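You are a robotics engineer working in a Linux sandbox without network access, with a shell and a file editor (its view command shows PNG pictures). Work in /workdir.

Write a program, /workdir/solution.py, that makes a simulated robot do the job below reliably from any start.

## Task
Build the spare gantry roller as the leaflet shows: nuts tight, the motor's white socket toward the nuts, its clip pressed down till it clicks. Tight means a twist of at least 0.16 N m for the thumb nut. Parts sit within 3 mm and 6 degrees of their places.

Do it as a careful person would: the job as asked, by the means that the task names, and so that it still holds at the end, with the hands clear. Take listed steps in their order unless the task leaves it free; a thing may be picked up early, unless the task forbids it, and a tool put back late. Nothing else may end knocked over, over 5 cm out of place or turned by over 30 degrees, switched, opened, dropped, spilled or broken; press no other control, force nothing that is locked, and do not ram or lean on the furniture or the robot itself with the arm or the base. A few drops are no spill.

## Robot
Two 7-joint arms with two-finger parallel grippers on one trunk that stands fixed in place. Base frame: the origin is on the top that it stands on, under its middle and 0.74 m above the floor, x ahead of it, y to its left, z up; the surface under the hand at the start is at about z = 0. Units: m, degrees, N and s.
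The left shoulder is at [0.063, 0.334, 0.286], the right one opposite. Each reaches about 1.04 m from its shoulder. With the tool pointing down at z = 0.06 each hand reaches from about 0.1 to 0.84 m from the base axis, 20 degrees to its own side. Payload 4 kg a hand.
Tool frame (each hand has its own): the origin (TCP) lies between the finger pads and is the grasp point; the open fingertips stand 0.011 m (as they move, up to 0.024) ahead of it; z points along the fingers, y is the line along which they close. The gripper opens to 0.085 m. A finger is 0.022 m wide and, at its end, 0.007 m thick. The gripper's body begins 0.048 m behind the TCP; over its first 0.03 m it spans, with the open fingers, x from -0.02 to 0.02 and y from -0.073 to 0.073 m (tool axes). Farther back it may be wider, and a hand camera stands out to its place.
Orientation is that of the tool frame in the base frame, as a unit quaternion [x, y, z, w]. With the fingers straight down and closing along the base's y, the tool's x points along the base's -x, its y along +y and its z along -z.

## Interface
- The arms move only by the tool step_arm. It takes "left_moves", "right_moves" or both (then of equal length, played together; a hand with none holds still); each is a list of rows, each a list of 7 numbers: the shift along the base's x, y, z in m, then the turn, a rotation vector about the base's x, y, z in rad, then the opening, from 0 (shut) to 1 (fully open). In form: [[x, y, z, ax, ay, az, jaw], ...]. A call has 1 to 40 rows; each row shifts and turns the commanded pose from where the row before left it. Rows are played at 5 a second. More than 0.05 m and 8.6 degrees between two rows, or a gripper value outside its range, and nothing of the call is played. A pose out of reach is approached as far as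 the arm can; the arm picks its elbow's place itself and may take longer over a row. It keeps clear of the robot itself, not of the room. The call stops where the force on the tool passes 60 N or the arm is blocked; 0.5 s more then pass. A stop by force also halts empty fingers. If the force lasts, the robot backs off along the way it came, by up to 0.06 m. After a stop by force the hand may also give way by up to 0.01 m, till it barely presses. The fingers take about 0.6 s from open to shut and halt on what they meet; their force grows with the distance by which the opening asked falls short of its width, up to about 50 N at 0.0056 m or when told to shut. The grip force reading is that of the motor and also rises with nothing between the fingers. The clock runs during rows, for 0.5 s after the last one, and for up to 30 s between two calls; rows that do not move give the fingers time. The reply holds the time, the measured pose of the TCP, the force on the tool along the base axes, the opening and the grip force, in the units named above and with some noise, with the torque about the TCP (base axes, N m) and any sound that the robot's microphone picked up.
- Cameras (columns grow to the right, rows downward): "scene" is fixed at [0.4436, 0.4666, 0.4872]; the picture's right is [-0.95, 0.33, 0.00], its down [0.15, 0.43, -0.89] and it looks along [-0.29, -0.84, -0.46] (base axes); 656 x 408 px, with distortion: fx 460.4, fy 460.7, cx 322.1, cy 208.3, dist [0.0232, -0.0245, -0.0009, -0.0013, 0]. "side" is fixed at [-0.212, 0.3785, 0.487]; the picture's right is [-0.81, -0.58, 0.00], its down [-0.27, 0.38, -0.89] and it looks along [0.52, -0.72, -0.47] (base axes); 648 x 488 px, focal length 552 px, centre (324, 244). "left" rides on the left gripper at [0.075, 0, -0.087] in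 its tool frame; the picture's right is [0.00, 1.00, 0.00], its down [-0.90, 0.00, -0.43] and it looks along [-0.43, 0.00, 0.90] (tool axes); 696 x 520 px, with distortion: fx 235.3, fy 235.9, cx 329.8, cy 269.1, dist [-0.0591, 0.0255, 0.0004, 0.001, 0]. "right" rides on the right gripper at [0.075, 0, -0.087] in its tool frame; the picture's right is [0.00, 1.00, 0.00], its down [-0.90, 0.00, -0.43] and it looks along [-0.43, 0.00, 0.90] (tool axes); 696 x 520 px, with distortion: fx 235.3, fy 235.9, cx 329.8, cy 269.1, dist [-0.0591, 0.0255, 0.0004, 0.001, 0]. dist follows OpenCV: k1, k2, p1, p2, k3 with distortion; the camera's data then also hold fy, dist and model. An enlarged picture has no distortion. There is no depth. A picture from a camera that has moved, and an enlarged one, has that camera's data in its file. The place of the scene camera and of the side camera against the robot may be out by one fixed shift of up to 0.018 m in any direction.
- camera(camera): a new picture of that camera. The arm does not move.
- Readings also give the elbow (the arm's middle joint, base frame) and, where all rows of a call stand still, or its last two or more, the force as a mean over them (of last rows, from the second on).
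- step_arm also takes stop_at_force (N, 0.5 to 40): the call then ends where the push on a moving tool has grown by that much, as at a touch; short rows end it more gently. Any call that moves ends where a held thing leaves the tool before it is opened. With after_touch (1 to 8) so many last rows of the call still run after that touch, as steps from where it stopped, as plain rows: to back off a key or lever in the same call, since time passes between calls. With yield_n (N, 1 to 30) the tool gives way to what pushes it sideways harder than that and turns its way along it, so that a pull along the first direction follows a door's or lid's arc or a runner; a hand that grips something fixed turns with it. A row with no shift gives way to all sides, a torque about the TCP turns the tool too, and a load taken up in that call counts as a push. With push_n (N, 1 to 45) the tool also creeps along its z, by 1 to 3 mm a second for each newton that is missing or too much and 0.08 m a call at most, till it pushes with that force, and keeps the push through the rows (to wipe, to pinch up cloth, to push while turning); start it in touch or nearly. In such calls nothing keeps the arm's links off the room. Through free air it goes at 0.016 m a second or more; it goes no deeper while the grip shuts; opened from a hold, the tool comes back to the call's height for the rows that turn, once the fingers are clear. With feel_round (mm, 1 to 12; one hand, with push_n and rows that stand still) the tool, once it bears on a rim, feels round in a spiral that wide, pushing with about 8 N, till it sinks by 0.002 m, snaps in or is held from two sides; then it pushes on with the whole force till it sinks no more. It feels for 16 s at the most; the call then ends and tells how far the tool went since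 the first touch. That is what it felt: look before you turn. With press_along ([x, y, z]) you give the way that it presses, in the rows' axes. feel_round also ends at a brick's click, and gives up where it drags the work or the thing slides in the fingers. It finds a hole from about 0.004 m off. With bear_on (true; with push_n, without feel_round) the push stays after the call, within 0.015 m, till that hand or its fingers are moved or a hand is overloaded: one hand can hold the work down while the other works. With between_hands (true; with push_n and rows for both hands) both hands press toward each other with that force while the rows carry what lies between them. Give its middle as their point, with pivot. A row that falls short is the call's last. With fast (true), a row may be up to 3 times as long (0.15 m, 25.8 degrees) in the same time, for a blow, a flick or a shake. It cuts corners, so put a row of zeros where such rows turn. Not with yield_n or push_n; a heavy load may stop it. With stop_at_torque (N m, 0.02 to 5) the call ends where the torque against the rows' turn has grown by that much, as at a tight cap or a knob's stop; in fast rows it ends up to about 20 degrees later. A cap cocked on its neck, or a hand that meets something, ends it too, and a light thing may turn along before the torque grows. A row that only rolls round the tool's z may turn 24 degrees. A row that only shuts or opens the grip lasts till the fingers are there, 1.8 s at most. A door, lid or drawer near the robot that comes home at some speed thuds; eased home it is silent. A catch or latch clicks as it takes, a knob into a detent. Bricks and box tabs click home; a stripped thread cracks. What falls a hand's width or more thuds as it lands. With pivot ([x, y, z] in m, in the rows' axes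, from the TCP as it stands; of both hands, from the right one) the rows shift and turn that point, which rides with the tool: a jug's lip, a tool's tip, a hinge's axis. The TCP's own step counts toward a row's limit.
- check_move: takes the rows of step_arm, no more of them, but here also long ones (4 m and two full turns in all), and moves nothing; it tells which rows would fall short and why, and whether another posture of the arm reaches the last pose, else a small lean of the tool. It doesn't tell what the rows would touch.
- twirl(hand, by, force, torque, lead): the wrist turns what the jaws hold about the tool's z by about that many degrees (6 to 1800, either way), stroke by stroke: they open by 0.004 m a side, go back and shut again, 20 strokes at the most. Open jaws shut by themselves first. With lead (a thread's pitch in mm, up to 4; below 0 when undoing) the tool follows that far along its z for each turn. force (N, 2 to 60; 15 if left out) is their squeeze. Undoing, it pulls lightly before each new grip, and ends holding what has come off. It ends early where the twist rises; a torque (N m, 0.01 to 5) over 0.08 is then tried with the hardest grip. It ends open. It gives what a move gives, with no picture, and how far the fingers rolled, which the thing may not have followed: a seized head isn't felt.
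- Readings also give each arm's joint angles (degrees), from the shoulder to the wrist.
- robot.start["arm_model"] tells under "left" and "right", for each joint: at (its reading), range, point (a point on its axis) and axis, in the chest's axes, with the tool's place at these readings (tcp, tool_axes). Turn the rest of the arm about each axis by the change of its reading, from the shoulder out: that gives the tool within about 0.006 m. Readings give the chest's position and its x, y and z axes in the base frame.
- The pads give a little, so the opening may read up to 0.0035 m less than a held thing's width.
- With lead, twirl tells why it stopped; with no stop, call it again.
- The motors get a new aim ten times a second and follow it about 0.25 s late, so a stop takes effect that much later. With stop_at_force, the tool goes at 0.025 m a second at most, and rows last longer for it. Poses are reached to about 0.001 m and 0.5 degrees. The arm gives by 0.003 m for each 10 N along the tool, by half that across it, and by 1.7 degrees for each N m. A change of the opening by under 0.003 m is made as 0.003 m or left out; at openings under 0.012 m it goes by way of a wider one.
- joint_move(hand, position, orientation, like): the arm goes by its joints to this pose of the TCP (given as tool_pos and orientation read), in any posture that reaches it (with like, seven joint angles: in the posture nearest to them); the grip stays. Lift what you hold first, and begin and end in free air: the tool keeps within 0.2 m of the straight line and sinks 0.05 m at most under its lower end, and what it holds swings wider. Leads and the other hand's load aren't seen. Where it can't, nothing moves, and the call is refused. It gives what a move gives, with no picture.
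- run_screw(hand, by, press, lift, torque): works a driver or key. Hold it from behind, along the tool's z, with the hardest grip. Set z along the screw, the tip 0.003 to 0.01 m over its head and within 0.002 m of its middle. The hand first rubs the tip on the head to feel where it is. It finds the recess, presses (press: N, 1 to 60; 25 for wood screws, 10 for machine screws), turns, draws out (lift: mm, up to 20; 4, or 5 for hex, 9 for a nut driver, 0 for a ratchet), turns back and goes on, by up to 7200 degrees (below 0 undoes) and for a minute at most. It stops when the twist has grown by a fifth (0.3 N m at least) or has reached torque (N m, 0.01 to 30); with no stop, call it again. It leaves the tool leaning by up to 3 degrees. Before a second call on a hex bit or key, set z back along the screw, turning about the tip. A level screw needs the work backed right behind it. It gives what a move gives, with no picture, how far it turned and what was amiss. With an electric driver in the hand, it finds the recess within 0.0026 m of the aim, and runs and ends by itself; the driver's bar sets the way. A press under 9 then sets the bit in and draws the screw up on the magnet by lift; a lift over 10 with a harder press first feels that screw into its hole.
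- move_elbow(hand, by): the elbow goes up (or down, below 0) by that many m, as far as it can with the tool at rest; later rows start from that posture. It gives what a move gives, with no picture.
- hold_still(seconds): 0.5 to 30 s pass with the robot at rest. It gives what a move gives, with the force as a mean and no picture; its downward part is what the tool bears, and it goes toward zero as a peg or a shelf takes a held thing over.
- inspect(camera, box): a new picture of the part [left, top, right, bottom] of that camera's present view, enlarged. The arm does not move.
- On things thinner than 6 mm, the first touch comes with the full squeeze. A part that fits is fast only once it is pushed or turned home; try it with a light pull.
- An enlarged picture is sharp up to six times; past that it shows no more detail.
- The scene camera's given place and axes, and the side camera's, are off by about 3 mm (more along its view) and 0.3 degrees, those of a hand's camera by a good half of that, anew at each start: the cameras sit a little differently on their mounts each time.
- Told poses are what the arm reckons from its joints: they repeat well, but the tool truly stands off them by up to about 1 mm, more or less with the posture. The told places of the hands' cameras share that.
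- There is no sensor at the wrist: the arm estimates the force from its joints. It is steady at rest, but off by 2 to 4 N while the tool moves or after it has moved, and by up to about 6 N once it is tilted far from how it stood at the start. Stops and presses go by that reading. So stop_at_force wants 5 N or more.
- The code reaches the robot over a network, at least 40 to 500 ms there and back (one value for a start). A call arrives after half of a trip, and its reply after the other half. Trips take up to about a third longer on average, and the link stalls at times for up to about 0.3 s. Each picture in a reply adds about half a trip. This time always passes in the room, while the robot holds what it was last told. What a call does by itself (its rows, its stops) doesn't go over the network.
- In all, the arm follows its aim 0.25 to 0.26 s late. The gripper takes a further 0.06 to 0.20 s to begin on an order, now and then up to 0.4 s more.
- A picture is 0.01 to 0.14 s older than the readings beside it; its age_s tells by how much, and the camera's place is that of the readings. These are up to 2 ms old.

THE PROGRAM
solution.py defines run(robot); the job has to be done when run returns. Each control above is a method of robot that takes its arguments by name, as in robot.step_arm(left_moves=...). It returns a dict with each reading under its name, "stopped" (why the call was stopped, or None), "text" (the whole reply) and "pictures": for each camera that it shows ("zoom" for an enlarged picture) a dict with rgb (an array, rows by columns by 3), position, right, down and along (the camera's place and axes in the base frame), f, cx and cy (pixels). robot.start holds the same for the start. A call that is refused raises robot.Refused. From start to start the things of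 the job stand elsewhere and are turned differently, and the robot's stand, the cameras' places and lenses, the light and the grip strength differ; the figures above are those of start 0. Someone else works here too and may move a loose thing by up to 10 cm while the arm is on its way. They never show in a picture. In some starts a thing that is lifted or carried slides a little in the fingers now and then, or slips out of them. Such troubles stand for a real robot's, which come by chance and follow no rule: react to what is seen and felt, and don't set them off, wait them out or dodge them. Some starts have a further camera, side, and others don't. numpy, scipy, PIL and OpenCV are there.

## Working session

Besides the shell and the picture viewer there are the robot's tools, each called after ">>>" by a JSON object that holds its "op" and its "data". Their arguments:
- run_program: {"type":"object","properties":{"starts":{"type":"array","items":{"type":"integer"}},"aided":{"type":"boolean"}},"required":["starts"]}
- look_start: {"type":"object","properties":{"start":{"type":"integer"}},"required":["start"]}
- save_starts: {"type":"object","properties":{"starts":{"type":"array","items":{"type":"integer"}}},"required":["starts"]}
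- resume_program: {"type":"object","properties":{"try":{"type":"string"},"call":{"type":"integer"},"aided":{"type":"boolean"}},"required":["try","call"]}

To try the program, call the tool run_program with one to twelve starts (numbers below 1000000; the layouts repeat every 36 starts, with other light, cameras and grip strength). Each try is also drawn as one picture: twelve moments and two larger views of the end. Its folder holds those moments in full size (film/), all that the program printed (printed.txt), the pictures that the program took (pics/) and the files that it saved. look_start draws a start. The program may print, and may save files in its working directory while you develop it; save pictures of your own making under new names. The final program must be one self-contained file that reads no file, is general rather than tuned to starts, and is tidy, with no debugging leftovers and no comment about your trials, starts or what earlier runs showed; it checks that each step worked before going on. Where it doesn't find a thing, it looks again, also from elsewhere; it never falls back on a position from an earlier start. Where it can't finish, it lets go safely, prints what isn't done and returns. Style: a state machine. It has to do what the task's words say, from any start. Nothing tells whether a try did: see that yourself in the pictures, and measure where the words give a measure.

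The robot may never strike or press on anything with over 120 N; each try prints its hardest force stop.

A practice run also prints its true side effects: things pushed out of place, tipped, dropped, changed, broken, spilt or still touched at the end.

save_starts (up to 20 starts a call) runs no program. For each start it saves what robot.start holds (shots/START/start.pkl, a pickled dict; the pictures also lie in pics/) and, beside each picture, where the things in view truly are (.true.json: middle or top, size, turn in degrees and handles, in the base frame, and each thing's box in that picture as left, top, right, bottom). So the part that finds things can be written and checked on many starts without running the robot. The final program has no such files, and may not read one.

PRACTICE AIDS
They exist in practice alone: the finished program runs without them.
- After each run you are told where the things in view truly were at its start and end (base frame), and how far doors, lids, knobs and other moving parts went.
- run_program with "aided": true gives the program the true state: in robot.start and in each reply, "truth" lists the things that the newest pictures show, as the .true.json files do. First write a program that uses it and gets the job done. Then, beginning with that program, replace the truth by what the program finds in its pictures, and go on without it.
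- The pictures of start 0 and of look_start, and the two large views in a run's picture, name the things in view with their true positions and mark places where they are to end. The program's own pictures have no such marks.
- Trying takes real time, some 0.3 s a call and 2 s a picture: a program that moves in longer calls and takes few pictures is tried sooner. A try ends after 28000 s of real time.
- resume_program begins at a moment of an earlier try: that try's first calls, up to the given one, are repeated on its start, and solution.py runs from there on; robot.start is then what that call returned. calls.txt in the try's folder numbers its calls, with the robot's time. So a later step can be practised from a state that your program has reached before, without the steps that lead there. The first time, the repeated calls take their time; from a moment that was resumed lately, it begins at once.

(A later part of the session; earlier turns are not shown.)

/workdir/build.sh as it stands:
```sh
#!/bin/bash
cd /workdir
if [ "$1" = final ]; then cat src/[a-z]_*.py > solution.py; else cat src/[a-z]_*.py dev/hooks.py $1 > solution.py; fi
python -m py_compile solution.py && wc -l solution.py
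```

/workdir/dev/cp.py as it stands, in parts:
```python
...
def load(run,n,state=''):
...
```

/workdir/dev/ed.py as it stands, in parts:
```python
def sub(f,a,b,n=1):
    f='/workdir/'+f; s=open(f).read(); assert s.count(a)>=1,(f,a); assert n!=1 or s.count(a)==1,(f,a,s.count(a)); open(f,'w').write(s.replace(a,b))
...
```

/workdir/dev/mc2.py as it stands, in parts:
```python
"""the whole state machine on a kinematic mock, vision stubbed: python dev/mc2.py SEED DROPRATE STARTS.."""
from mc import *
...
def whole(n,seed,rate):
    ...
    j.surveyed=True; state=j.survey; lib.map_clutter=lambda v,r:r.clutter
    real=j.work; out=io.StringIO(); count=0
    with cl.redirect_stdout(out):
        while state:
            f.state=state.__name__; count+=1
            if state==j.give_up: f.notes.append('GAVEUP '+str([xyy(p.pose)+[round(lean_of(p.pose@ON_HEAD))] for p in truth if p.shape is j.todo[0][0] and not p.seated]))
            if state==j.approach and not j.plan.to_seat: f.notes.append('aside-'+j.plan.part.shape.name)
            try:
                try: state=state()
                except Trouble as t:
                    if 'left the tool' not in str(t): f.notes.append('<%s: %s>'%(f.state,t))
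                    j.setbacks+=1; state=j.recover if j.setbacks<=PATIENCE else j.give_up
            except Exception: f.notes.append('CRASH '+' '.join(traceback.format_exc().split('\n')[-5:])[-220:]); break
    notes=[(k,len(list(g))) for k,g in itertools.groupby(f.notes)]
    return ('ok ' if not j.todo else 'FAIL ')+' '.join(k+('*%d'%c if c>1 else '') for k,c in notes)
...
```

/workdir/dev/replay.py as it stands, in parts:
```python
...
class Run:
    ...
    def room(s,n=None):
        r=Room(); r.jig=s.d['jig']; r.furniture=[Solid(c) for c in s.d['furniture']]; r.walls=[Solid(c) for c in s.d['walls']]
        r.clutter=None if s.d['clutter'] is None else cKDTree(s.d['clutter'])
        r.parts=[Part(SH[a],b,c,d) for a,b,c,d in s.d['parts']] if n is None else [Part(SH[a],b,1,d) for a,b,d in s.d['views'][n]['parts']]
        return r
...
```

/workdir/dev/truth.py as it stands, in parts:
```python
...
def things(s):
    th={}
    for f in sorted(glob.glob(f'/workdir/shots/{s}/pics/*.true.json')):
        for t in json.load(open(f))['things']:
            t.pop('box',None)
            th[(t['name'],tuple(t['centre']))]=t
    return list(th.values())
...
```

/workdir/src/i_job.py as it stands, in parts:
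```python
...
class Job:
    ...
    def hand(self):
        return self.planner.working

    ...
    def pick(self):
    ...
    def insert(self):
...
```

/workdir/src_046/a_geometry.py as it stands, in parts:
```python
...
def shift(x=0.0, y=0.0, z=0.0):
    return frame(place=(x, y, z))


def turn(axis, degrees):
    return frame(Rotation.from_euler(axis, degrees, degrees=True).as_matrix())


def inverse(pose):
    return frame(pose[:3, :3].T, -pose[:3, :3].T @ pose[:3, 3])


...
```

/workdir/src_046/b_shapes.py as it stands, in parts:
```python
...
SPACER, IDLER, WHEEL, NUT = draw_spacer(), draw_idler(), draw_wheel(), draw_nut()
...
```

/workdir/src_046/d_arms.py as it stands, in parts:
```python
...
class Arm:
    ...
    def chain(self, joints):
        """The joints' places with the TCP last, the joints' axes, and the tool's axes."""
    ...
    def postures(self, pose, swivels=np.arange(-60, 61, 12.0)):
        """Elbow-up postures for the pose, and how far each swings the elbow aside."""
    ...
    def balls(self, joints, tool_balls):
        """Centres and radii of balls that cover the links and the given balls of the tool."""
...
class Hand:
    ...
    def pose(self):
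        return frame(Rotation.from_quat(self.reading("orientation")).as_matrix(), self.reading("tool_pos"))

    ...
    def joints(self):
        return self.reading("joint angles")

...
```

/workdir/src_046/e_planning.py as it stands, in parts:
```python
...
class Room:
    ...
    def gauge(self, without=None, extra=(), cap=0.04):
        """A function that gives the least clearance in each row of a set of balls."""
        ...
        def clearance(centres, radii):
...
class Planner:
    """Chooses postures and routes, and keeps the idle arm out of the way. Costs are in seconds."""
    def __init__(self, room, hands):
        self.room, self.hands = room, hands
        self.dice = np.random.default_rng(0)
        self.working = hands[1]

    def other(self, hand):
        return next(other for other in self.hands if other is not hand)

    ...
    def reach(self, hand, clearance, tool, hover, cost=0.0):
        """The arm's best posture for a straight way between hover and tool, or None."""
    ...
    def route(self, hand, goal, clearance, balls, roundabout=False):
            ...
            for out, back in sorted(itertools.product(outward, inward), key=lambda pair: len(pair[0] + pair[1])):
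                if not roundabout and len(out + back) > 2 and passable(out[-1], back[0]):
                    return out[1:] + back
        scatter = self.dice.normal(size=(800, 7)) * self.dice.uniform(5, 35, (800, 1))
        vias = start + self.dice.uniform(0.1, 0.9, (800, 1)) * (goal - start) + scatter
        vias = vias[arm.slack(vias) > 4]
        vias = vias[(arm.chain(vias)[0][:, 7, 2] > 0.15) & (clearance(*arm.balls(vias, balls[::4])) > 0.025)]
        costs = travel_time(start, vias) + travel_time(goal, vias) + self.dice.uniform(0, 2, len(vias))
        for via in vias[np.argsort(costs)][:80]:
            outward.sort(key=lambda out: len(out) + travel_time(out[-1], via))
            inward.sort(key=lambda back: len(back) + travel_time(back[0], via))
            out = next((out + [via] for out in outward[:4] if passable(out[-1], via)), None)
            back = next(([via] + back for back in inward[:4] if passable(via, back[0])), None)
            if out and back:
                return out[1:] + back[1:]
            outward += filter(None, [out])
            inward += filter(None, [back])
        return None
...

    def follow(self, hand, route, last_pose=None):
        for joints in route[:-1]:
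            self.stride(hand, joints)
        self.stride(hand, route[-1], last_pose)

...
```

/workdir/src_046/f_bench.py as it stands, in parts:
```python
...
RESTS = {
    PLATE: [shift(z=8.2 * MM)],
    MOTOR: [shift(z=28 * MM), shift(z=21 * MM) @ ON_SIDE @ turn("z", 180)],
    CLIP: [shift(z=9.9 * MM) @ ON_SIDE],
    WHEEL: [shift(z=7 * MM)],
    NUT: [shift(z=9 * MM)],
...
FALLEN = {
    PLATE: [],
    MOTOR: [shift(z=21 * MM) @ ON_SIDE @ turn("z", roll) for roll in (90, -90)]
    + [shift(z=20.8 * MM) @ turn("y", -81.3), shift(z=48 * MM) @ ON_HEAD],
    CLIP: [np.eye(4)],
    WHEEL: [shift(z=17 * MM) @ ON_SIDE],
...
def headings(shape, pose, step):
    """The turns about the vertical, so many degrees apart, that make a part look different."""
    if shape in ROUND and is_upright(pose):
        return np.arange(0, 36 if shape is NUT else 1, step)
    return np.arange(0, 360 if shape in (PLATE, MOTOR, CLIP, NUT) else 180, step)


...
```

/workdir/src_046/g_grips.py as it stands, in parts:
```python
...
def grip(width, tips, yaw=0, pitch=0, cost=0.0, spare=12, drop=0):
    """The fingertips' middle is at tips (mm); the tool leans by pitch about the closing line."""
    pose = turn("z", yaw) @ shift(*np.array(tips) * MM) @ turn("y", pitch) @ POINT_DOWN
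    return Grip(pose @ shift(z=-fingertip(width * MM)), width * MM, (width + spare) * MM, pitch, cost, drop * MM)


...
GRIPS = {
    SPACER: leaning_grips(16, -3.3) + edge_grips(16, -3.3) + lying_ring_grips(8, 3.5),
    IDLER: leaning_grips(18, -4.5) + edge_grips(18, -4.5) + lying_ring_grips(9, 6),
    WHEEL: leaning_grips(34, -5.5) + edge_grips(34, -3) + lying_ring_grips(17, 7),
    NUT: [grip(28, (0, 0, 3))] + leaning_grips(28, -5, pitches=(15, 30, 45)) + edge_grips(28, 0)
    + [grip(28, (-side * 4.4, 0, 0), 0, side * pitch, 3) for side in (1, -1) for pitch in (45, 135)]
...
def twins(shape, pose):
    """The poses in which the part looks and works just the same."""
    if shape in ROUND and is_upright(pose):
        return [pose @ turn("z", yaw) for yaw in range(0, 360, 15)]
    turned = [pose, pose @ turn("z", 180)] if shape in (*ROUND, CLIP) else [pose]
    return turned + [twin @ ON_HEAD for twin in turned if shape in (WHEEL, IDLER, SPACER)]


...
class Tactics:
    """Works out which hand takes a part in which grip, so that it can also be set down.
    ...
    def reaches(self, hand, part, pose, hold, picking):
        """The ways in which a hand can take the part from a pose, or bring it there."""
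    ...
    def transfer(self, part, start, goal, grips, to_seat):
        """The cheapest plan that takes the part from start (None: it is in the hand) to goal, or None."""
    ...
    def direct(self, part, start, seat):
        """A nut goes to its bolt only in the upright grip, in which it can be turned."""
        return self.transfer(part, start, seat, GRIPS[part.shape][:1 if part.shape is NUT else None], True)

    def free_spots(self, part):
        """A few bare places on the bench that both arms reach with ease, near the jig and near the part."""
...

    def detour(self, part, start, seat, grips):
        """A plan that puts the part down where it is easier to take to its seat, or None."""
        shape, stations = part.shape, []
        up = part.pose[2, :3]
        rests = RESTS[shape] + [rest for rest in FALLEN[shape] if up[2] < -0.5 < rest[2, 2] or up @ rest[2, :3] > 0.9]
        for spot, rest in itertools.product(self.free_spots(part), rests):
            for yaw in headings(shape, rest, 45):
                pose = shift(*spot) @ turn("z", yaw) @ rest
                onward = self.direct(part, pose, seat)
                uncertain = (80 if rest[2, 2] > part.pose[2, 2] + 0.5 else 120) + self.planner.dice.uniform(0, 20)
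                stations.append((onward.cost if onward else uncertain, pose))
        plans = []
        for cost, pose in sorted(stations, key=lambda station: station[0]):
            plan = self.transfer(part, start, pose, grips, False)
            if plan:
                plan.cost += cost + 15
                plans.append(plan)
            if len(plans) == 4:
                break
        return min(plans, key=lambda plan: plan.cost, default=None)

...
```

```bash
cd /workdir && sed -n '1,/^class Tactics/p' src/g_grips.py
```

```text
# ---------------------------------------------------------------- grips and the leaflet's steps

@dataclass(eq=False)
class Grip:
    pose: np.ndarray    # the tool in the part's frame
    width: float
    opening: float      # the gap on the way in and out
    pitch: float
    cost: float
    drop: float         # how far over its seat a ring is let go, where the fingers reach below it


def grip(width, tips, yaw=0, pitch=0, cost=0.0, spare=12, drop=0):
    """The fingertips' middle is at tips (mm); the tool leans by pitch about the closing line."""
    pose = turn("z", yaw) @ shift(*np.array(tips) * MM) @ turn("y", pitch) @ POINT_DOWN
    return Grip(pose @ shift(z=-fingertip(width * MM)), width * MM, (width + spare) * MM, pitch, cost, drop * MM)


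def leaning_grips(width, lowest, yaws=(0,), pitches=(0, 15, 30, 45), spare=12):
    """Grips that bring the fingers' lowest corner down to one height, close to the part's axis."""
    grips = []
    for yaw, pitch in itertools.product(yaws, sorted({*pitches, *(-pitch for pitch in pitches)})):
        sine, cosine = np.sin(pitch * DEG), np.cos(pitch * DEG)
        x = np.sign(pitch) * (np.interp(abs(pitch), (15, 45), (5, 1.5)) - 11 * abs(cosine))
        grips.append(grip(width, (x, 0, lowest + np.sign(cosine) * 11 * abs(sine)), yaw, pitch, spare=spare))
    return grips


def edge_grips(width, lowest, yaw=0):
    """Grips with the fingers' edges and little room to spare, for a part that lies close to something."""
    return [grip(width, (x, 0, lowest), yaw, cost=12, spare=7) for x in (7, -7)]


def wall_grips(width, radius, lowest, yaws=(0,)):
    """Grips on the near half of a ring, leaning away from something tall that it has rolled up to."""
    return [grip(width, (side * max(11 * np.cos(pitch * DEG) + 3 - radius, -3), 0, lowest + 11 * np.sin(pitch * DEG)),
                 yaw, side * pitch, 20, spare=8) for yaw in yaws for pitch in (30, 48) for side in (1, -1)]


def laid_down(grips, z=0):
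    """The grips from above for a part that lies on its side, about the point z on its axis."""
    return [replace(hold, pose=shift(z=z * MM) @ inverse(ON_SIDE) @ hold.pose, cost=hold.cost + 12) for hold in grips]


def lying_ring_grips(radius, half_height):
    """Grips at 45 degrees, to stand a ring up, and others that only get it out of a tight place."""
    x = min(radius - 9.3, 4)
    z = x - half_height + 0.5
    drop, thickness = max(9.5 - half_height - z, 0), 2 * half_height + 2
    righting = [grip(2 * radius, (-side * x, 0, z), 0, side * 45, 10, drop=drop) for side in (1, -1)]
    by_rim = leaning_grips(2 * radius, -3, pitches=(0, 25)) + edge_grips(2 * radius, -3)
    by_faces = leaning_grips(thickness, -3, (90,), (0, 25)) + edge_grips(thickness, -3, 90)
    by_half = wall_grips(thickness, radius, max(1.7 - radius, -10), (90, 75, 105))
    return righting + laid_down(by_rim + by_faces + by_half)


GRIPS = {
    SPACER: leaning_grips(16, -3.3) + edge_grips(16, -3.3) + lying_ring_grips(8, 3.5),
    IDLER: leaning_grips(18, -4.5) + edge_grips(18, -4.5) + lying_ring_grips(9, 6),
    WHEEL: leaning_grips(34, -5.5) + edge_grips(34, -3) + lying_ring_grips(17, 7),
    NUT: [grip(28, (0, 0, 3))] + leaning_grips(28, -5, pitches=(15, 30, 45)) + edge_grips(28, 0)
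    + [grip(28, (-side * 4.4, 0, 0), 0, side * pitch, 3) for side in (1, -1) for pitch in (45, 135)]
    + laid_down(leaning_grips(28, -3, pitches=(0, 25)), 3) + laid_down(wall_grips(18, 13, -10, (90,)))
    + [grip(17.4, (0, 0, -3), 0, 180, 12)],
    PLATE: leaning_grips(8, 2, (0, 180), spare=16),
    MOTOR: [grip(42, (0, 0, 21 if abs(pitch) < 90 else 27), yaw, pitch, spare=20)
            for yaw in (0, 180) for pitch in range(-135, 136, 15)]
    + [grip(42, (np.sign(pitch) * 10, 0, 20), yaw, pitch, 5, 24) for yaw in (90, 270) for pitch in (45, -45)]
    + [grip(42, (np.sign(pitch) * -3, 0, 15), yaw, pitch, 8, 24) for yaw in (90, 270) for pitch in (65, -65, 90, -90)],
    CLIP: [grip(49.3, (0, 0, 38), 0, 0, 8, 14)] + laid_down(leaning_grips(4, -3, (90, 270), spare=16), CLIP_TOP - 2)
    + [grip(49.3, (-side * depth, 0, z), 0, side * pitch, 8 * (side > 0), 14) for side in (1, -1)
       for pitch, depth, z in ((45, 0, 38), (65, 3, 36), (90, 6, 36), (115, 3, 40), (135, 0, 44))],
}

DRAG_STANCES = (    # costs and poses of the shut fingertips on a ring's top: flat, on a short edge or on a long one
    [(0.5 * np.hypot(x, y), shift(x * MM, y * MM)) for x in (0, 9, -9) for y in (0, 5, -5)]
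    + [(0.2 * lean + 4 + abs(y) / 2, shift(x * MM, y * MM) @ turn("y", -lean) @ shift(-0.011))
       for lean, x in ((25, 4), (25, -4), (45, 0)) for y in (0, 5, -5)]
    + [(12 + y, shift(y=side * y * MM) @ turn("x", side * 45) @ shift(y=-side * 0.007))
       for side in (1, -1) for y in (0, 5)])


def seats(places, height):
    return [shift(x * MM, y * MM, height * MM) for x, y in places]


STEPS = [
    (IDLER, seats(PINS, 37)),
    (SPACER, seats(BOLTS, 21)),
    (WHEEL, seats(BOLTS, 33)),
    (SPACER, seats(BOLTS, 45)),
    (PLATE, seats([(0, 0)], PLATE_TOP)),
    (NUT, seats(BOLTS, PLATE_TOP + 9)),
    (MOTOR, seats([(SEAT_X, 0)], PLATE_TOP)),
    (CLIP, seats([(SEAT_X, 0)], PLATE_TOP)),
]


def twins(shape, pose):
    """The poses in which the part looks and works just the same."""
    if shape in ROUND and is_upright(pose):
        return [pose @ turn("z", yaw) for yaw in range(0, 360, 15)]
    turned = [pose, pose @ turn("z", 180)] if shape in (*ROUND, CLIP) else [pose]
    return turned + [twin @ ON_HEAD for twin in turned if shape in (WHEEL, IDLER, SPACER)]


def lowest_point(shape, pose):
    return min(solid.corners[:, 2].min() for solid in shape.placed(pose))


def lean_of(tool):
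    return np.arccos(np.clip(-tool[2, 2], -1, 1)) / DEG


@dataclass
class Plan:
    part: Part
    hand: Hand
    grip: Grip
    pick: Reach
    place: Reach
    cost: float
    to_seat: bool


class Tactics:
```

```bash
cd /workdir && cat > /tmp/dbg.py <<'E'
import sys; sys.path.insert(0,'/workdir/dev')
from mc2 import *
import mc2, lib
orig=Tactics.choose; n=[0]; P=lambda *a: print(*a,file=sys.stderr)
def choose(self,parts,seat):
    p=orig(self,parts,seat)
    if p is not None and not p.grip.width:
        part=p.part; P(xyy(part.pose),'axis',part.pose[:3,2].round(2),'jig',xyy(self.room.jig)[:2],self.hand_costs.values())
        d=self.detour(part,part.pose,seat,GRIPS[NUT]); P('detour',d and (round(d.cost),round(d.pick.cost),round(d.place.cost),d.grip.pitch,xyy(d.place.tool@inverse(d.grip.pose))))
        for g in GRIPS[NUT][9:13]:
            tools=self.tools(part,part.pose,g,.075,True)
            P(g.pitch,[(round(c),t[:3,2].round(2).tolist(),[len(h.arm.postures(t)[0]) for h in self.planner.hands]) for c,t,_ in tools],[[round(r.cost) for r in self.reaches(h,part,part.pose,g,True)] for h in self.planner.hands])
        P([(x.shape.name,xyy(x.pose)[:2]) for x in self.room.parts if x is not part and not x.seated])
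        raise SystemExit
    return p
Tactics.choose=choose
print(whole(int(sys.argv[1]),11,0.06)[:60])
E
export OMP_NUM_THREADS=1 OPENBLAS_NUM_THREADS=1; (python /tmp/dbg.py 32 > /tmp/a.txt 2>&1 &); python /tmp/dbg.py 17 > /tmp/b.txt 2>&1; sleep 15; cat /tmp/a.txt /tmp/b.txt | cut -c1-260; grep -n "STEEPEST =\|^FALLEN\|^RESTS\|^ON_SIDE\|^ON_HEAD" -A3 src/*.py | cut -c1-170 | head -30; grep -n "def headings" -A8 src/*.py | cut -c1-170
```

```text
[220.0, 70.0, 13.6, 140.2, 90.0] axis [-1.  0.  0.] jig [280.0, -230.0] dict_values([16, 0])
detour None
45 [] [[], []]
135 [(0, [-0.71, 0.0, -0.71], [10, 10])] [[1], [0]]
-45 [] [[], []]
-135 [(15, [-0.71, 0.0, -0.71], [12, 13])] [[15], [15]]
[('motor', [30.1, -632.7]), ('clip', [147.6, -422.6])]
[391.2, 165.7, 13.6, -98.7, 90.0] axis [0.15 0.99 0.  ] jig [280.0, 170.0] dict_values([0, 6])
detour (186, 2, 0, 30, [420.0, 30.0, 13.6, 1.9, 90.0])
45 [] [[], []]
135 [] [[], []]
-45 [] [[], []]
-135 [] [[], []]
[('motor', [395.0, -238.0]), ('clip', [357.6, -67.5])]
src/e_planning.py:12:STEEPEST = 52    # degrees that the tool may lean from upright
src/e_planning.py-13-SWEEP = 125      # degrees that it may roll to either side while it turns a nut
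src/e_planning.py-14-
src/e_planning.py-15-
--
src/f_bench.py:8:ON_SIDE = turn("y", -90)
src/f_bench.py:9:ON_HEAD = turn("x", 180)
src/f_bench.py:10:RESTS = {
src/f_bench.py-11-    PLATE: [shift(z=8.2 * MM)],
src/f_bench.py-12-    MOTOR: [shift(z=28 * MM), shift(z=21 * MM) @ ON_SIDE @ turn("z", 180)],
src/f_bench.py-13-    CLIP: [shift(z=9.9 * MM) @ ON_SIDE],
--
src/f_bench.py:19:FALLEN = {
src/f_bench.py-20-    PLATE: [],
src/f_bench.py-21-    MOTOR: [shift(z=21 * MM) @ ON_SIDE @ turn("z", roll) for roll in (90, -90)]
src/f_bench.py-22-    + [shift(z=20.8 * MM) @ turn("y", -81.3), shift(z=48 * MM) @ ON_HEAD],
src/f_bench.py:134:def headings(shape, pose, step):
src/f_bench.py-135-    """The turns about the vertical, so many degrees apart, that make a part look different."""
src/f_bench.py-136-    if shape in ROUND and is_upright(pose):
src/f_bench.py-137-        return np.arange(0, 36 if shape is NUT else 1, step)
src/f_bench.py-138-    return np.arange(0, 360 if shape in (PLATE, MOTOR, CLIP, NUT) else 180, step)
src/f_bench.py-139-
src/f_bench.py-140-
src/f_bench.py-141-def best_of(fits):
src/f_bench.py-142-    return max(fits, key=lambda found: found.score)
```

```bash
cd /workdir && grep -n "def has_tipped" -A4 src/*.py && sed -n 10,32p src/f_bench.py && python - <<'E'
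import sys; sys.path.insert(0,'/workdir/dev')
from ed import *
sub(G,'''    def detour(self, part, start, seat, grips):
        """A plan that puts the part down where it is easier to take to its seat, or None."""
        shape, stations = part.shape, []
        up = part.pose[2, :3]
        rests = RESTS[shape] + [rest for rest in FALLEN[shape] if up[2] < -0.5 < rest[2, 2] or up @ rest[2, :3] > 0.9]
        for spot, rest in itertools.product(self.free_spots(part), rests):
            for yaw in headings(shape, rest, 45):
                pose = shift(*spot) @ turn("z", yaw) @ rest
                onward = self.direct(part, pose, seat)
                uncertain = (80 if rest[2, 2] > part.pose[2, 2] + 0.5 else 120) + self.planner.dice.uniform(0, 20)
                stations.append((onward.cost if onward else uncertain, pose))
''','''    def prospect(self, part, pose, seat):
        """What the way from this pose to the seat will cost; a guess, where it takes a further detour."""
        onward = self.direct(part, pose, seat)
        if onward:
            return onward.cost
        if part.shape is NUT and abs(pose[2, 2]) < 0.5:
            righting = self.transfer(part, pose, shift(*pose[:2, 3]) @ RESTS[NUT][0], GRIPS[NUT], False)
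            if righting:
                return min(righting.cost + 35, 79)
        return (80 if pose[2, 2] > part.pose[2, 2] + 0.5 else 120) + self.planner.dice.uniform(0, 20)

    def detour(self, part, start, seat, grips):
        """A plan that puts the part down where it is easier to take to its seat, or None."""
        shape, stations = part.shape, []
        ups = np.array([twin[2, :3] for twin in twins(shape, part.pose)])
        rests = RESTS[shape] + [rest for rest in FALLEN[shape]
                                if part.pose[2, 2] < -0.5 < rest[2, 2] or (ups @ rest[2, :3]).max() > 0.9]
        for spot, rest in itertools.product(self.free_spots(part), rests):
            poses = [shift(*spot) @ turn("z", yaw) @ rest for yaw in headings(shape, rest, 45)]
            stations += [(self.prospect(part, pose, seat), pose) for pose in poses]
''')
# let the mock move a dragged part
s=open('dev/mc2.py').read()
if 'dragged' not in s:
    s=s.replace("            try:\n                try: state=state()","            if state==j.drag: j.plan.part.pose=shift(*(j.plan.place.tool-j.plan.pick.tool)[:2,3])@j.plan.part.pose; f.notes.append('dragged')\n            try:\n                try: state=state()")
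    s=s.replace("if 'left the tool' not in str(t):","if 'left the tool' not in str(t) and 'on its seat' not in str(t) and 'off its bolt' not in str(t):")
    open('dev/mc2.py','w').write(s)
E
export OMP_NUM_THREADS=1 OPENBLAS_NUM_THREADS=1; (python dev/mc2.py 11 0.06 32 23 16 > /tmp/a.txt 2>&1 &); python dev/mc2.py 11 0.06 17 3 19 > /tmp/b.txt 2>&1; sleep 20; cat /tmp/a.txt /tmp/b.txt | cut -c1-260
```

```text
src/f_bench.py:130:def has_tipped(shape, pose):
src/f_bench.py-131-    return shape in (*ROUND, MOTOR) and not is_upright(pose)
src/f_bench.py-132-
src/f_bench.py-133-
src/f_bench.py-134-def headings(shape, pose, step):
RESTS = {
    PLATE: [shift(z=8.2 * MM)],
    MOTOR: [shift(z=28 * MM), shift(z=21 * MM) @ ON_SIDE @ turn("z", 180)],
    CLIP: [shift(z=9.9 * MM) @ ON_SIDE],
    WHEEL: [shift(z=7 * MM)],
    NUT: [shift(z=9 * MM)],
    IDLER: [shift(z=6 * MM)],
    SPACER: [shift(z=5 * MM)],
}
FALLEN = {
    PLATE: [],
    MOTOR: [shift(z=21 * MM) @ ON_SIDE @ turn("z", roll) for roll in (90, -90)]
    + [shift(z=20.8 * MM) @ turn("y", -81.3), shift(z=48 * MM) @ ON_HEAD],
    CLIP: [np.eye(4)],
    WHEEL: [shift(z=17 * MM) @ ON_SIDE],
    NUT: [shift(z=13.6 * MM) @ ON_SIDE, shift(z=12.4 * MM) @ turn("y", -57), shift(z=9 * MM) @ ON_HEAD],
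    IDLER: [shift(z=8.4 * MM) @ ON_SIDE],
    SPACER: [shift(z=7.5 * MM) @ ON_SIDE],
}
PROPPED = {PLATE: [shift(z=33 * MM) @ turn("y", 27) @ turn("z", way) for way in range(0, 360, 60)]}


def grid(low, high, spacing):
32 ok drop-idler aside-idler aside-nut*2 drop-nut aside-nut*2 [57s]
23 ok drop-spacer aside-nut dragged aside-nut dragged aside-nut aside-clip [38s]
16 ok drop-spacer drop-nut aside-nut*2 aside-clip drop-clip [59s]
17 ok drop-wheel aside-wheel drop-wheel drop-nut aside-nut drop-nut aside-nut aside-motor aside-clip [52s]
3 ok drop-spacer*2 aside-spacer dragged aside-nut drop-nut drop-clip [37s]
19 ok aside-nut drop-nut aside-nut*2 aside-clip [91s]
```

```bash
cd /workdir; cat > dev/sweep.sh <<'E'
#!/bin/bash
# dev/sweep.sh SEED RATE : mock on all layouts, prints failures and warnings only
cd /workdir; export OMP_NUM_THREADS=1 OPENBLAS_NUM_THREADS=1
python dev/mc2.py $1 $2 $(seq 0 2 35) > /tmp/mcA.txt 2>&1 &
python dev/mc2.py $1 $2 $(seq 1 2 35) > /tmp/mcB.txt 2>&1; wait
cat /tmp/mcA.txt /tmp/mcB.txt | grep -c " ok "
cat /tmp/mcA.txt /tmp/mcB.txt | grep -E "FAIL|ARMS|LIMIT|<" | cut -c1-250 | head -20
E
chmod +x dev/sweep.sh; dev/sweep.sh 12 0.05
```

```text
Still running in the background as job /tmp/bash_jobs.1000/ad86a1dc1812 (pid 4355).
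```

```bash
cat /tmp/bash_jobs.1000/ad86a1dc1812/stdout | head -30
```

```text
35
18 ok drop-plate drop-nut <approach: no clear route for the left arm> ARMS approach -13 ARMS pick -14 aside-nut*3 [64s]
20 FAIL aside-nut*2 <bring: no clear route for the right arm>*13 GAVEUP [[5.1, -414.1, 9.0, -44.1, 0.0, 0]] [212s]
7 ok <choose: no way to take the nut> aside-motor aside-nut [39s]
29 ok aside-nut*2 aside-clip ARMS bring -24 ARMS release -31 [38s]
```

```bash
cd /workdir && cat > /tmp/dbg.py <<'E'
import sys; sys.path.insert(0,'/workdir/dev')
from mc2 import *
import mc2, lib
P=lambda *a: print(*a,file=sys.stderr)
orig=Planner.travel; log=[]; fails=[0]
def travel(self,hand,reach,load=None,in_hand=None,later=()):
    f=hand.link.robot; idle=self.other(hand); n=len(f.notes)
    line='%s %s q%s -> q%s tool %s %s idle q%s %s'%(f.state,hand.name,hand.joints.round().astype(int),reach.joints.round().astype(int),xyy(reach.tool),load and load.shape.name,idle.joints.round().astype(int),xyy(idle.pose)[:3])
    try: orig(self,hand,reach,load,in_hand,later)
    except Trouble:
        P('\n'.join(log[-3:])); P('FAIL',line); log.clear(); fails[0]+=1
        if fails[0]>1: P(xyy(self.room.jig),xyy(hand.pose)); raise SystemExit
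        raise
    line+=' => idle q%s'%idle.joints.round().astype(int)
    log.append(line)
    if any('ARMS' in x for x in f.notes[n:]): P('\n'.join(log[-3:]),f.notes[n:]); raise SystemExit
Planner.travel=travel
print(whole(int(sys.argv[1]),12,0.05)[:60]); P('\n'.join(log[-5:]))
E
export OMP_NUM_THREADS=1 OPENBLAS_NUM_THREADS=1; (python /tmp/dbg.py 29 > /tmp/a.txt 2>&1 &); python /tmp/dbg.py 20 > /tmp/b.txt 2>&1; sleep 5; cat /tmp/a.txt /tmp/b.txt | sed 's/  */ /g' | cut -c1-300
```

```text
bring right q[-11 15 0 119 0 45 34] -> q[ 48 22 0 107 0 51 -48] tool [327.3, -30.0, 101.1, -0.0, 180.0] motor idle q[ 24 10 3 85 11 51 -25] [601.0, 175.8, 424.4] => idle q[ 24 10 3 85 11 51 -25]
approach right q[ 48 20 0 105 0 54 -48] -> q[ 57 25 -29 137 8 45 -21] tool [65.7, -194.9, 25.8, 72.1, 155.0] None idle q[ 24 10 3 85 11 51 -25] [601.0, 175.8, 424.4] => idle q[ 24 10 3 85 11 51 -25]
bring right q[ 55 22 -31 136 7 49 -20] -> q[ 47 59 0 54 -18 85 -43] tool [368.8, 150.0, 25.8, 0.0, 155.0] clip idle q[ 24 10 3 85 11 51 -25] [601.0, 175.8, 424.4] => idle q[ 24 10 3 85 11 51 -25] ['ARMS bring -24']
approach right q[45 40 -1 93 15 74 22] -> q[ 33 25 0 117 0 38 12] tool [370.0, -130.0, 35.4, 45.0, 180.0] None idle q[ 22 -19 -26 48 -10 47 141] [177.5, -15.1, 1004.3] => idle q[ 22 -19 -26 48 -10 47 141]
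bring right q[ 32 23 0 116 0 41 12] -> q[ 56 16 0 126 0 37 4] tool [230.0, -72.0, 93.5, 60.0, 180.0] nut idle q[ 22 -19 -26 48 -10 47 141] [177.5, -15.1, 1004.3] => idle q[ 22 -19 -26 48 -10 47 141]
approach right q[ 94 16 46 126 -17 44 -101] -> q[155 58 -64 133 25 60 -63] tool [-5.2, -414.2, 28.4, -179.1, 135.0] None idle q[ 22 -19 -26 48 -10 47 141] [177.5, -15.1, 1004.3] => idle q[ 22 -19 -26 48 -10 47 141]
FAIL bring right q[154 56 -67 133 23 62 -63] -> q[ 88 46 -2 100 62 56 44] tool [279.7, 150.0, 28.4, 180.0, 135.0] nut idle q[ 22 -19 -26 48 -10 47 141] [177.5, -15.1, 1004.3]

FAIL bring right q[148 40 -86 111 2 92 -62] -> q[ 41 43 2 107 -71 49 -41] tool [295.2, 141.1, 28.4, -60.0, 135.0] nut idle q[ 22 -19 -26 48 -10 47 141] [177.5, -15.1, 1004.3]
[230.0, -30.0, 0.0, 0.0, 0.0] [-45.6, -454.6, 298.8, -179.1, 135.0]
```

```bash
cd /workdir && cat > /tmp/dbg.py <<'E'
import sys; sys.path.insert(0,'/workdir/dev')
from mc2 import *
import mc2, lib
P=lambda *a: print(*a,file=sys.stderr)
orig=Planner.route; cnt=[0]
def route(self,hand,goal,clearance,balls,roundabout=False):
    r=orig(self,hand,goal,clearance,balls,roundabout)
    if r is None:
        cnt[0]+=1
        if cnt[0] in (1,4,9):
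            arm=hand.arm; qs=np.linspace(hand.joints,goal,12); c,rad=arm.balls(qs,balls)
            P(hand.name,hand.joints.round(),goal.round())
            P(' free',(clearance(c,rad)*1e3).round().tolist()); P(' tcp',(arm.chain(qs)[0][:,7]*1e3).round().astype(int).tolist())
            P(' floor',((c[...,2]-rad).min(1)*1e3).round().tolist())
            P(' noidle',(self.room.gauge()(c[:,:-30],rad[:-30])*1e3).round().tolist())
        if cnt[0]==9: raise SystemExit
    return r
Planner.route=route
print(whole(int(sys.argv[1]),12,0.05)[:60])
E
export OMP_NUM_THREADS=1 OPENBLAS_NUM_THREADS=1; python /tmp/dbg.py 20 2>&1 | sed 's/  */ /g' | cut -c1-300; sed -n '1,/^class Planner/p' src/e_planning.py; python -c "
import sys; sys.path.insert(0,'dev')
from truth import things
print([(t['name'],[round(x*1e3) for x in t['centre']]) for t in things(20) if 'nut' in t['name']])"
```

```text
right [154. 56. -67. 133. 23. 62. -63.] [ 88. 46. -2. 100. 62. 56. 44.]
 free [22.0, 25.0, 20.0, -2.0, -22.0, -38.0, -51.0, -60.0, -63.0, -39.0, 4.0, 37.0]
 tcp [[-5, -414, 118], [-48, -392, 94], [-86, -354, 71], [-114, -301, 51], [-127, -237, 34], [-123, -165, 23], [-100, -89, 17], [-57, -17, 19], [6, 48, 28], [85, 101, 45], [178, 136, 70], [280, 150, 103]]
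 floor [90.0, 64.0, 40.0, 19.0, 2.0, -10.0, -15.0, -14.0, -4.0, 13.0, 40.0, 75.0]
 noidle [22.0, 25.0, 20.0, -2.0, -22.0, -38.0, -51.0, -60.0, -63.0, -39.0, 4.0, 37.0]
right [148. 40. -86. 111. 2. 92. -62.] [ 41. 43. 2. 107. -71. 49. -41.]
 free [37.0, 37.0, 16.0, -8.0, -18.0, -42.0, -52.0, -13.0, 3.0, 32.0, 37.0, 32.0]
 tcp [[-46, -455, 299], [-77, -460, 299], [-124, -453, 296], [-180, -424, 290], [-234, -367, 280], [-272, -281, 263], [-279, -172, 241], [-244, -55, 214], [-162, 53, 185], [-35, 133, 155], [123, 166, 127], [295, 141, 103]]
 floor [270.0, 271.0, 257.0, 242.0, 226.0, 207.0, 186.0, 163.0, 141.0, 120.0, 98.0, 75.0]
 noidle [37.0, 37.0, 16.0, -8.0, -18.0, -42.0, -52.0, -13.0, 3.0, 32.0, 37.0, 32.0]
right [148. 40. -86. 111. 2. 92. -62.] [ 46. 45. -4. 102. -96. 26. -50.]
 free [37.0, 37.0, 18.0, -8.0, -16.0, -38.0, -56.0, -4.0, 37.0, -6.0, 30.0, 28.0]
 tcp [[-46, -455, 299], [-80, -479, 305], [-144, -487, 310], [-227, -459, 311], [-308, -388, 303], [-366, -272, 287], [-377, -125, 263], [-327, 33, 231], [-212, 172, 196], [-42, 265, 160], [162, 291, 128], [370, 240, 103]]
 floor [270.0, 276.0, 268.0, 257.0, 243.0, 224.0, 202.0, 177.0, 150.0, 126.0, 100.0, 75.0]
 noidle [37.0, 37.0, 18.0, -8.0, -16.0, -38.0, -56.0, -4.0, 37.0, -6.0, 30.0, 28.0]


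# ---------------------------------------------------------------- the room and the ways through it

MAST = [prism(circle(51, count=24), 0, 42), prism(circle(47, count=12), 42, 88), box(-112, 73, -28, 28, 85, 115),
        Solid(np.vstack([raised(rectangle(-10, 28, -16, 16), 110), raised(rectangle(-230, -180, -16, 16), 900)]) * MM)]
SHOULDER = Solid(np.vstack([raised(circle(radius, count=12), z)
                            for radius, z in ((58, 235), (64, 241), (64, 332), (58, 338))]) * MM)
ARM_BASES = [solid.moved(shift(0.06, y)) for y in (0.33, -0.33)
             for solid in (prism(circle(47, count=12), 0, 235), SHOULDER, box(-58, -30, -25, 25, 0, 100))]
NEXT_WORKPLACE = box(170, 600, 560, 1300, 0, 300)
STEEPEST = 52    # degrees that the tool may lean from upright
SWEEP = 125      # degrees that it may roll to either side while it turns a nut


@dataclass(eq=False)
class Part:
    shape: Shape
    pose: np.ndarray
    score: float = 1.0
    seated: bool = False

    def solids(self):
        return self.shape.placed(self.pose)


class Room:
    """What the arms must keep clear of."""

    def __init__(self):
        self.jig = None
        self.furniture, self.walls, self.parts = [], [], []
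        self.ghosts = []    # sightings that came to nothing
        self.tried = []     # poses of the tool that have not led on with the present part
        self.unsure = []    # solids over ground that may not be bare, where nothing is to be put down
        self.clutter = None

    def tall_things(self):
        return MAST + ARM_BASES + self.furniture

    def seated_things(self):
        return [solid for part in self.parts if part.seated for solid in part.solids()]

    def small_things(self, without=None):
        solids = [] if self.jig is None else JIG.placed(self.jig)
        return solids + [solid for part in self.parts if part is not without for solid in part.solids()]

    def on_jig(self, pose):
        return norm((pose - self.jig)[:2, 3]) < 0.09

    def trim_clutter(self, part):
        """The map errs on the safe side; where a part is seen to lie, the ground is no higher than its foot."""
        if self.clutter is not None:
            points, foot = self.clutter.data, min(solid.corners[:, 2].min() for solid in part.solids())
            points = points[(norm((points - part.pose[:3, 3])[:, :2]) > 0.035) | (points[:, 2] < foot - 0.003)]
            self.clutter = cKDTree(points) if len(points) else None

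    def gauge(self, without=None, extra=(), cap=0.04):
        """A function that gives the least clearance in each row of a set of balls."""
        tall, small = self.tall_things() + self.walls + list(extra), self.small_things(without)
        wobbly = [solid for part in self.parts if part.shape is MOTOR and not part.seated and part is not without
                  for solid in part.solids()[:3]]   # it stands on its pulley, and gets a wider berth

        def clearance(centres, radii):
            points, sizes = centres.reshape(-1, 3), np.broadcast_to(radii, centres.shape[:-1]).ravel()
            free = distance_to(tall, points, cap + radii.max()) - sizes - np.where(sizes > 0, 0.003, 0.001)
            low = np.flatnonzero(points[:, 2] - sizes < 0.125 + cap)
            if len(low):
                reach = cap + sizes[low].max()
                near = distance_to(small, points[low], reach)
                if self.clutter is not None:
                    near = np.minimum(near, self.clutter.query(points[low], distance_upper_bound=reach)[0] - 0.002)
                berth = distance_to(wobbly, points[low], 2 * reach + 0.002) - sizes[low] - 0.002
                free[low] = np.min([free[low], near - sizes[low], berth / 2], axis=0)
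            return np.minimum(free, cap).reshape(centres.shape[:-1]).min(-1)

        return clearance


@dataclass
class Reach:
    """A way to bring the tool to a pose: by the joints to the hover, then straight on."""
    tool: np.ndarray
    hover: np.ndarray
    joints: np.ndarray
    cost: float


def travel_time(start, end):
    return abs(np.asarray(end) - start).max(-1) / 20 + abs(np.asarray(end) - start).sum(-1) / 200


def outline_balls(shape, pose):
    points = np.vstack([shape.rims[::3, :3], *(solid.corners[::2] for solid in shape.solids)])
    return raised(carry(pose, points), 0)


class Planner:
[('thumb nut', [37, -412, 9]), ('thumb nut', [141, -236, 9]), ('thumb nut', [518, -378, 9])]
```

```bash
cd /workdir && python - <<'E'
import sys; sys.path.insert(0,'/workdir/dev')
from ed import *
sub(E,'''        self.working = hands[1]
''','''        self.working = hands[1]
        self.trails = {hand: [] for hand in hands}  # the postures that each arm has come through
''')
sub(E,'''        for via in vias[np.argsort(costs)][:80]:
''','''        vias = vias[np.argsort(costs)]
        for via in [*vias[:40], *self.trails[hand][:-8:-1], *vias[40:80]]:
''')
sub(E,'''    def follow(self, hand, route, last_pose=None):
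''','''    def follow(self, hand, route, last_pose=None):
        self.trails[hand] += [hand.joints, *route[:-1]]
''')
E
grep -n "def joints" -B1 -A3 src/d_arms.py; export OMP_NUM_THREADS=1 OPENBLAS_NUM_THREADS=1; (python dev/mc2.py 11 0.06 8 33 > /tmp/a.txt 2>&1 &); python dev/mc2.py 12 0.05 20 18 > /tmp/b.txt 2>&1; sleep 30; cat /tmp/a.txt /tmp/b.txt | cut -c1-260
```

```text
187-    @property
188:    def joints(self):
189-        return self.reading("joint angles")
190-
191-    @property
8 ok drop-idler aside-nut <approach: no clear route for the right arm> aside-nut aside-clip [77s]
33 ok drop-wheel drop-spacer drop-plate <approach: no clear route for the right arm> drop-nut aside-nut*3 drop-nut aside-clip drop-clip aside-clip drop-clip aside-clip [103s]
20 ok aside-nut*2 aside-clip [70s]
18 ok drop-plate drop-nut <approach: no clear route for the left arm> ARMS approach -13 ARMS pick -14 aside-nut*3 [84s]
```

```bash
cd /workdir && awk 'length>120 {print FILENAME": "FNR}' src/*.py; ./build.sh final && cp solution.py final_046.py && grep -c "DEV" solution.py
```

```text
2489 solution.py
0
```

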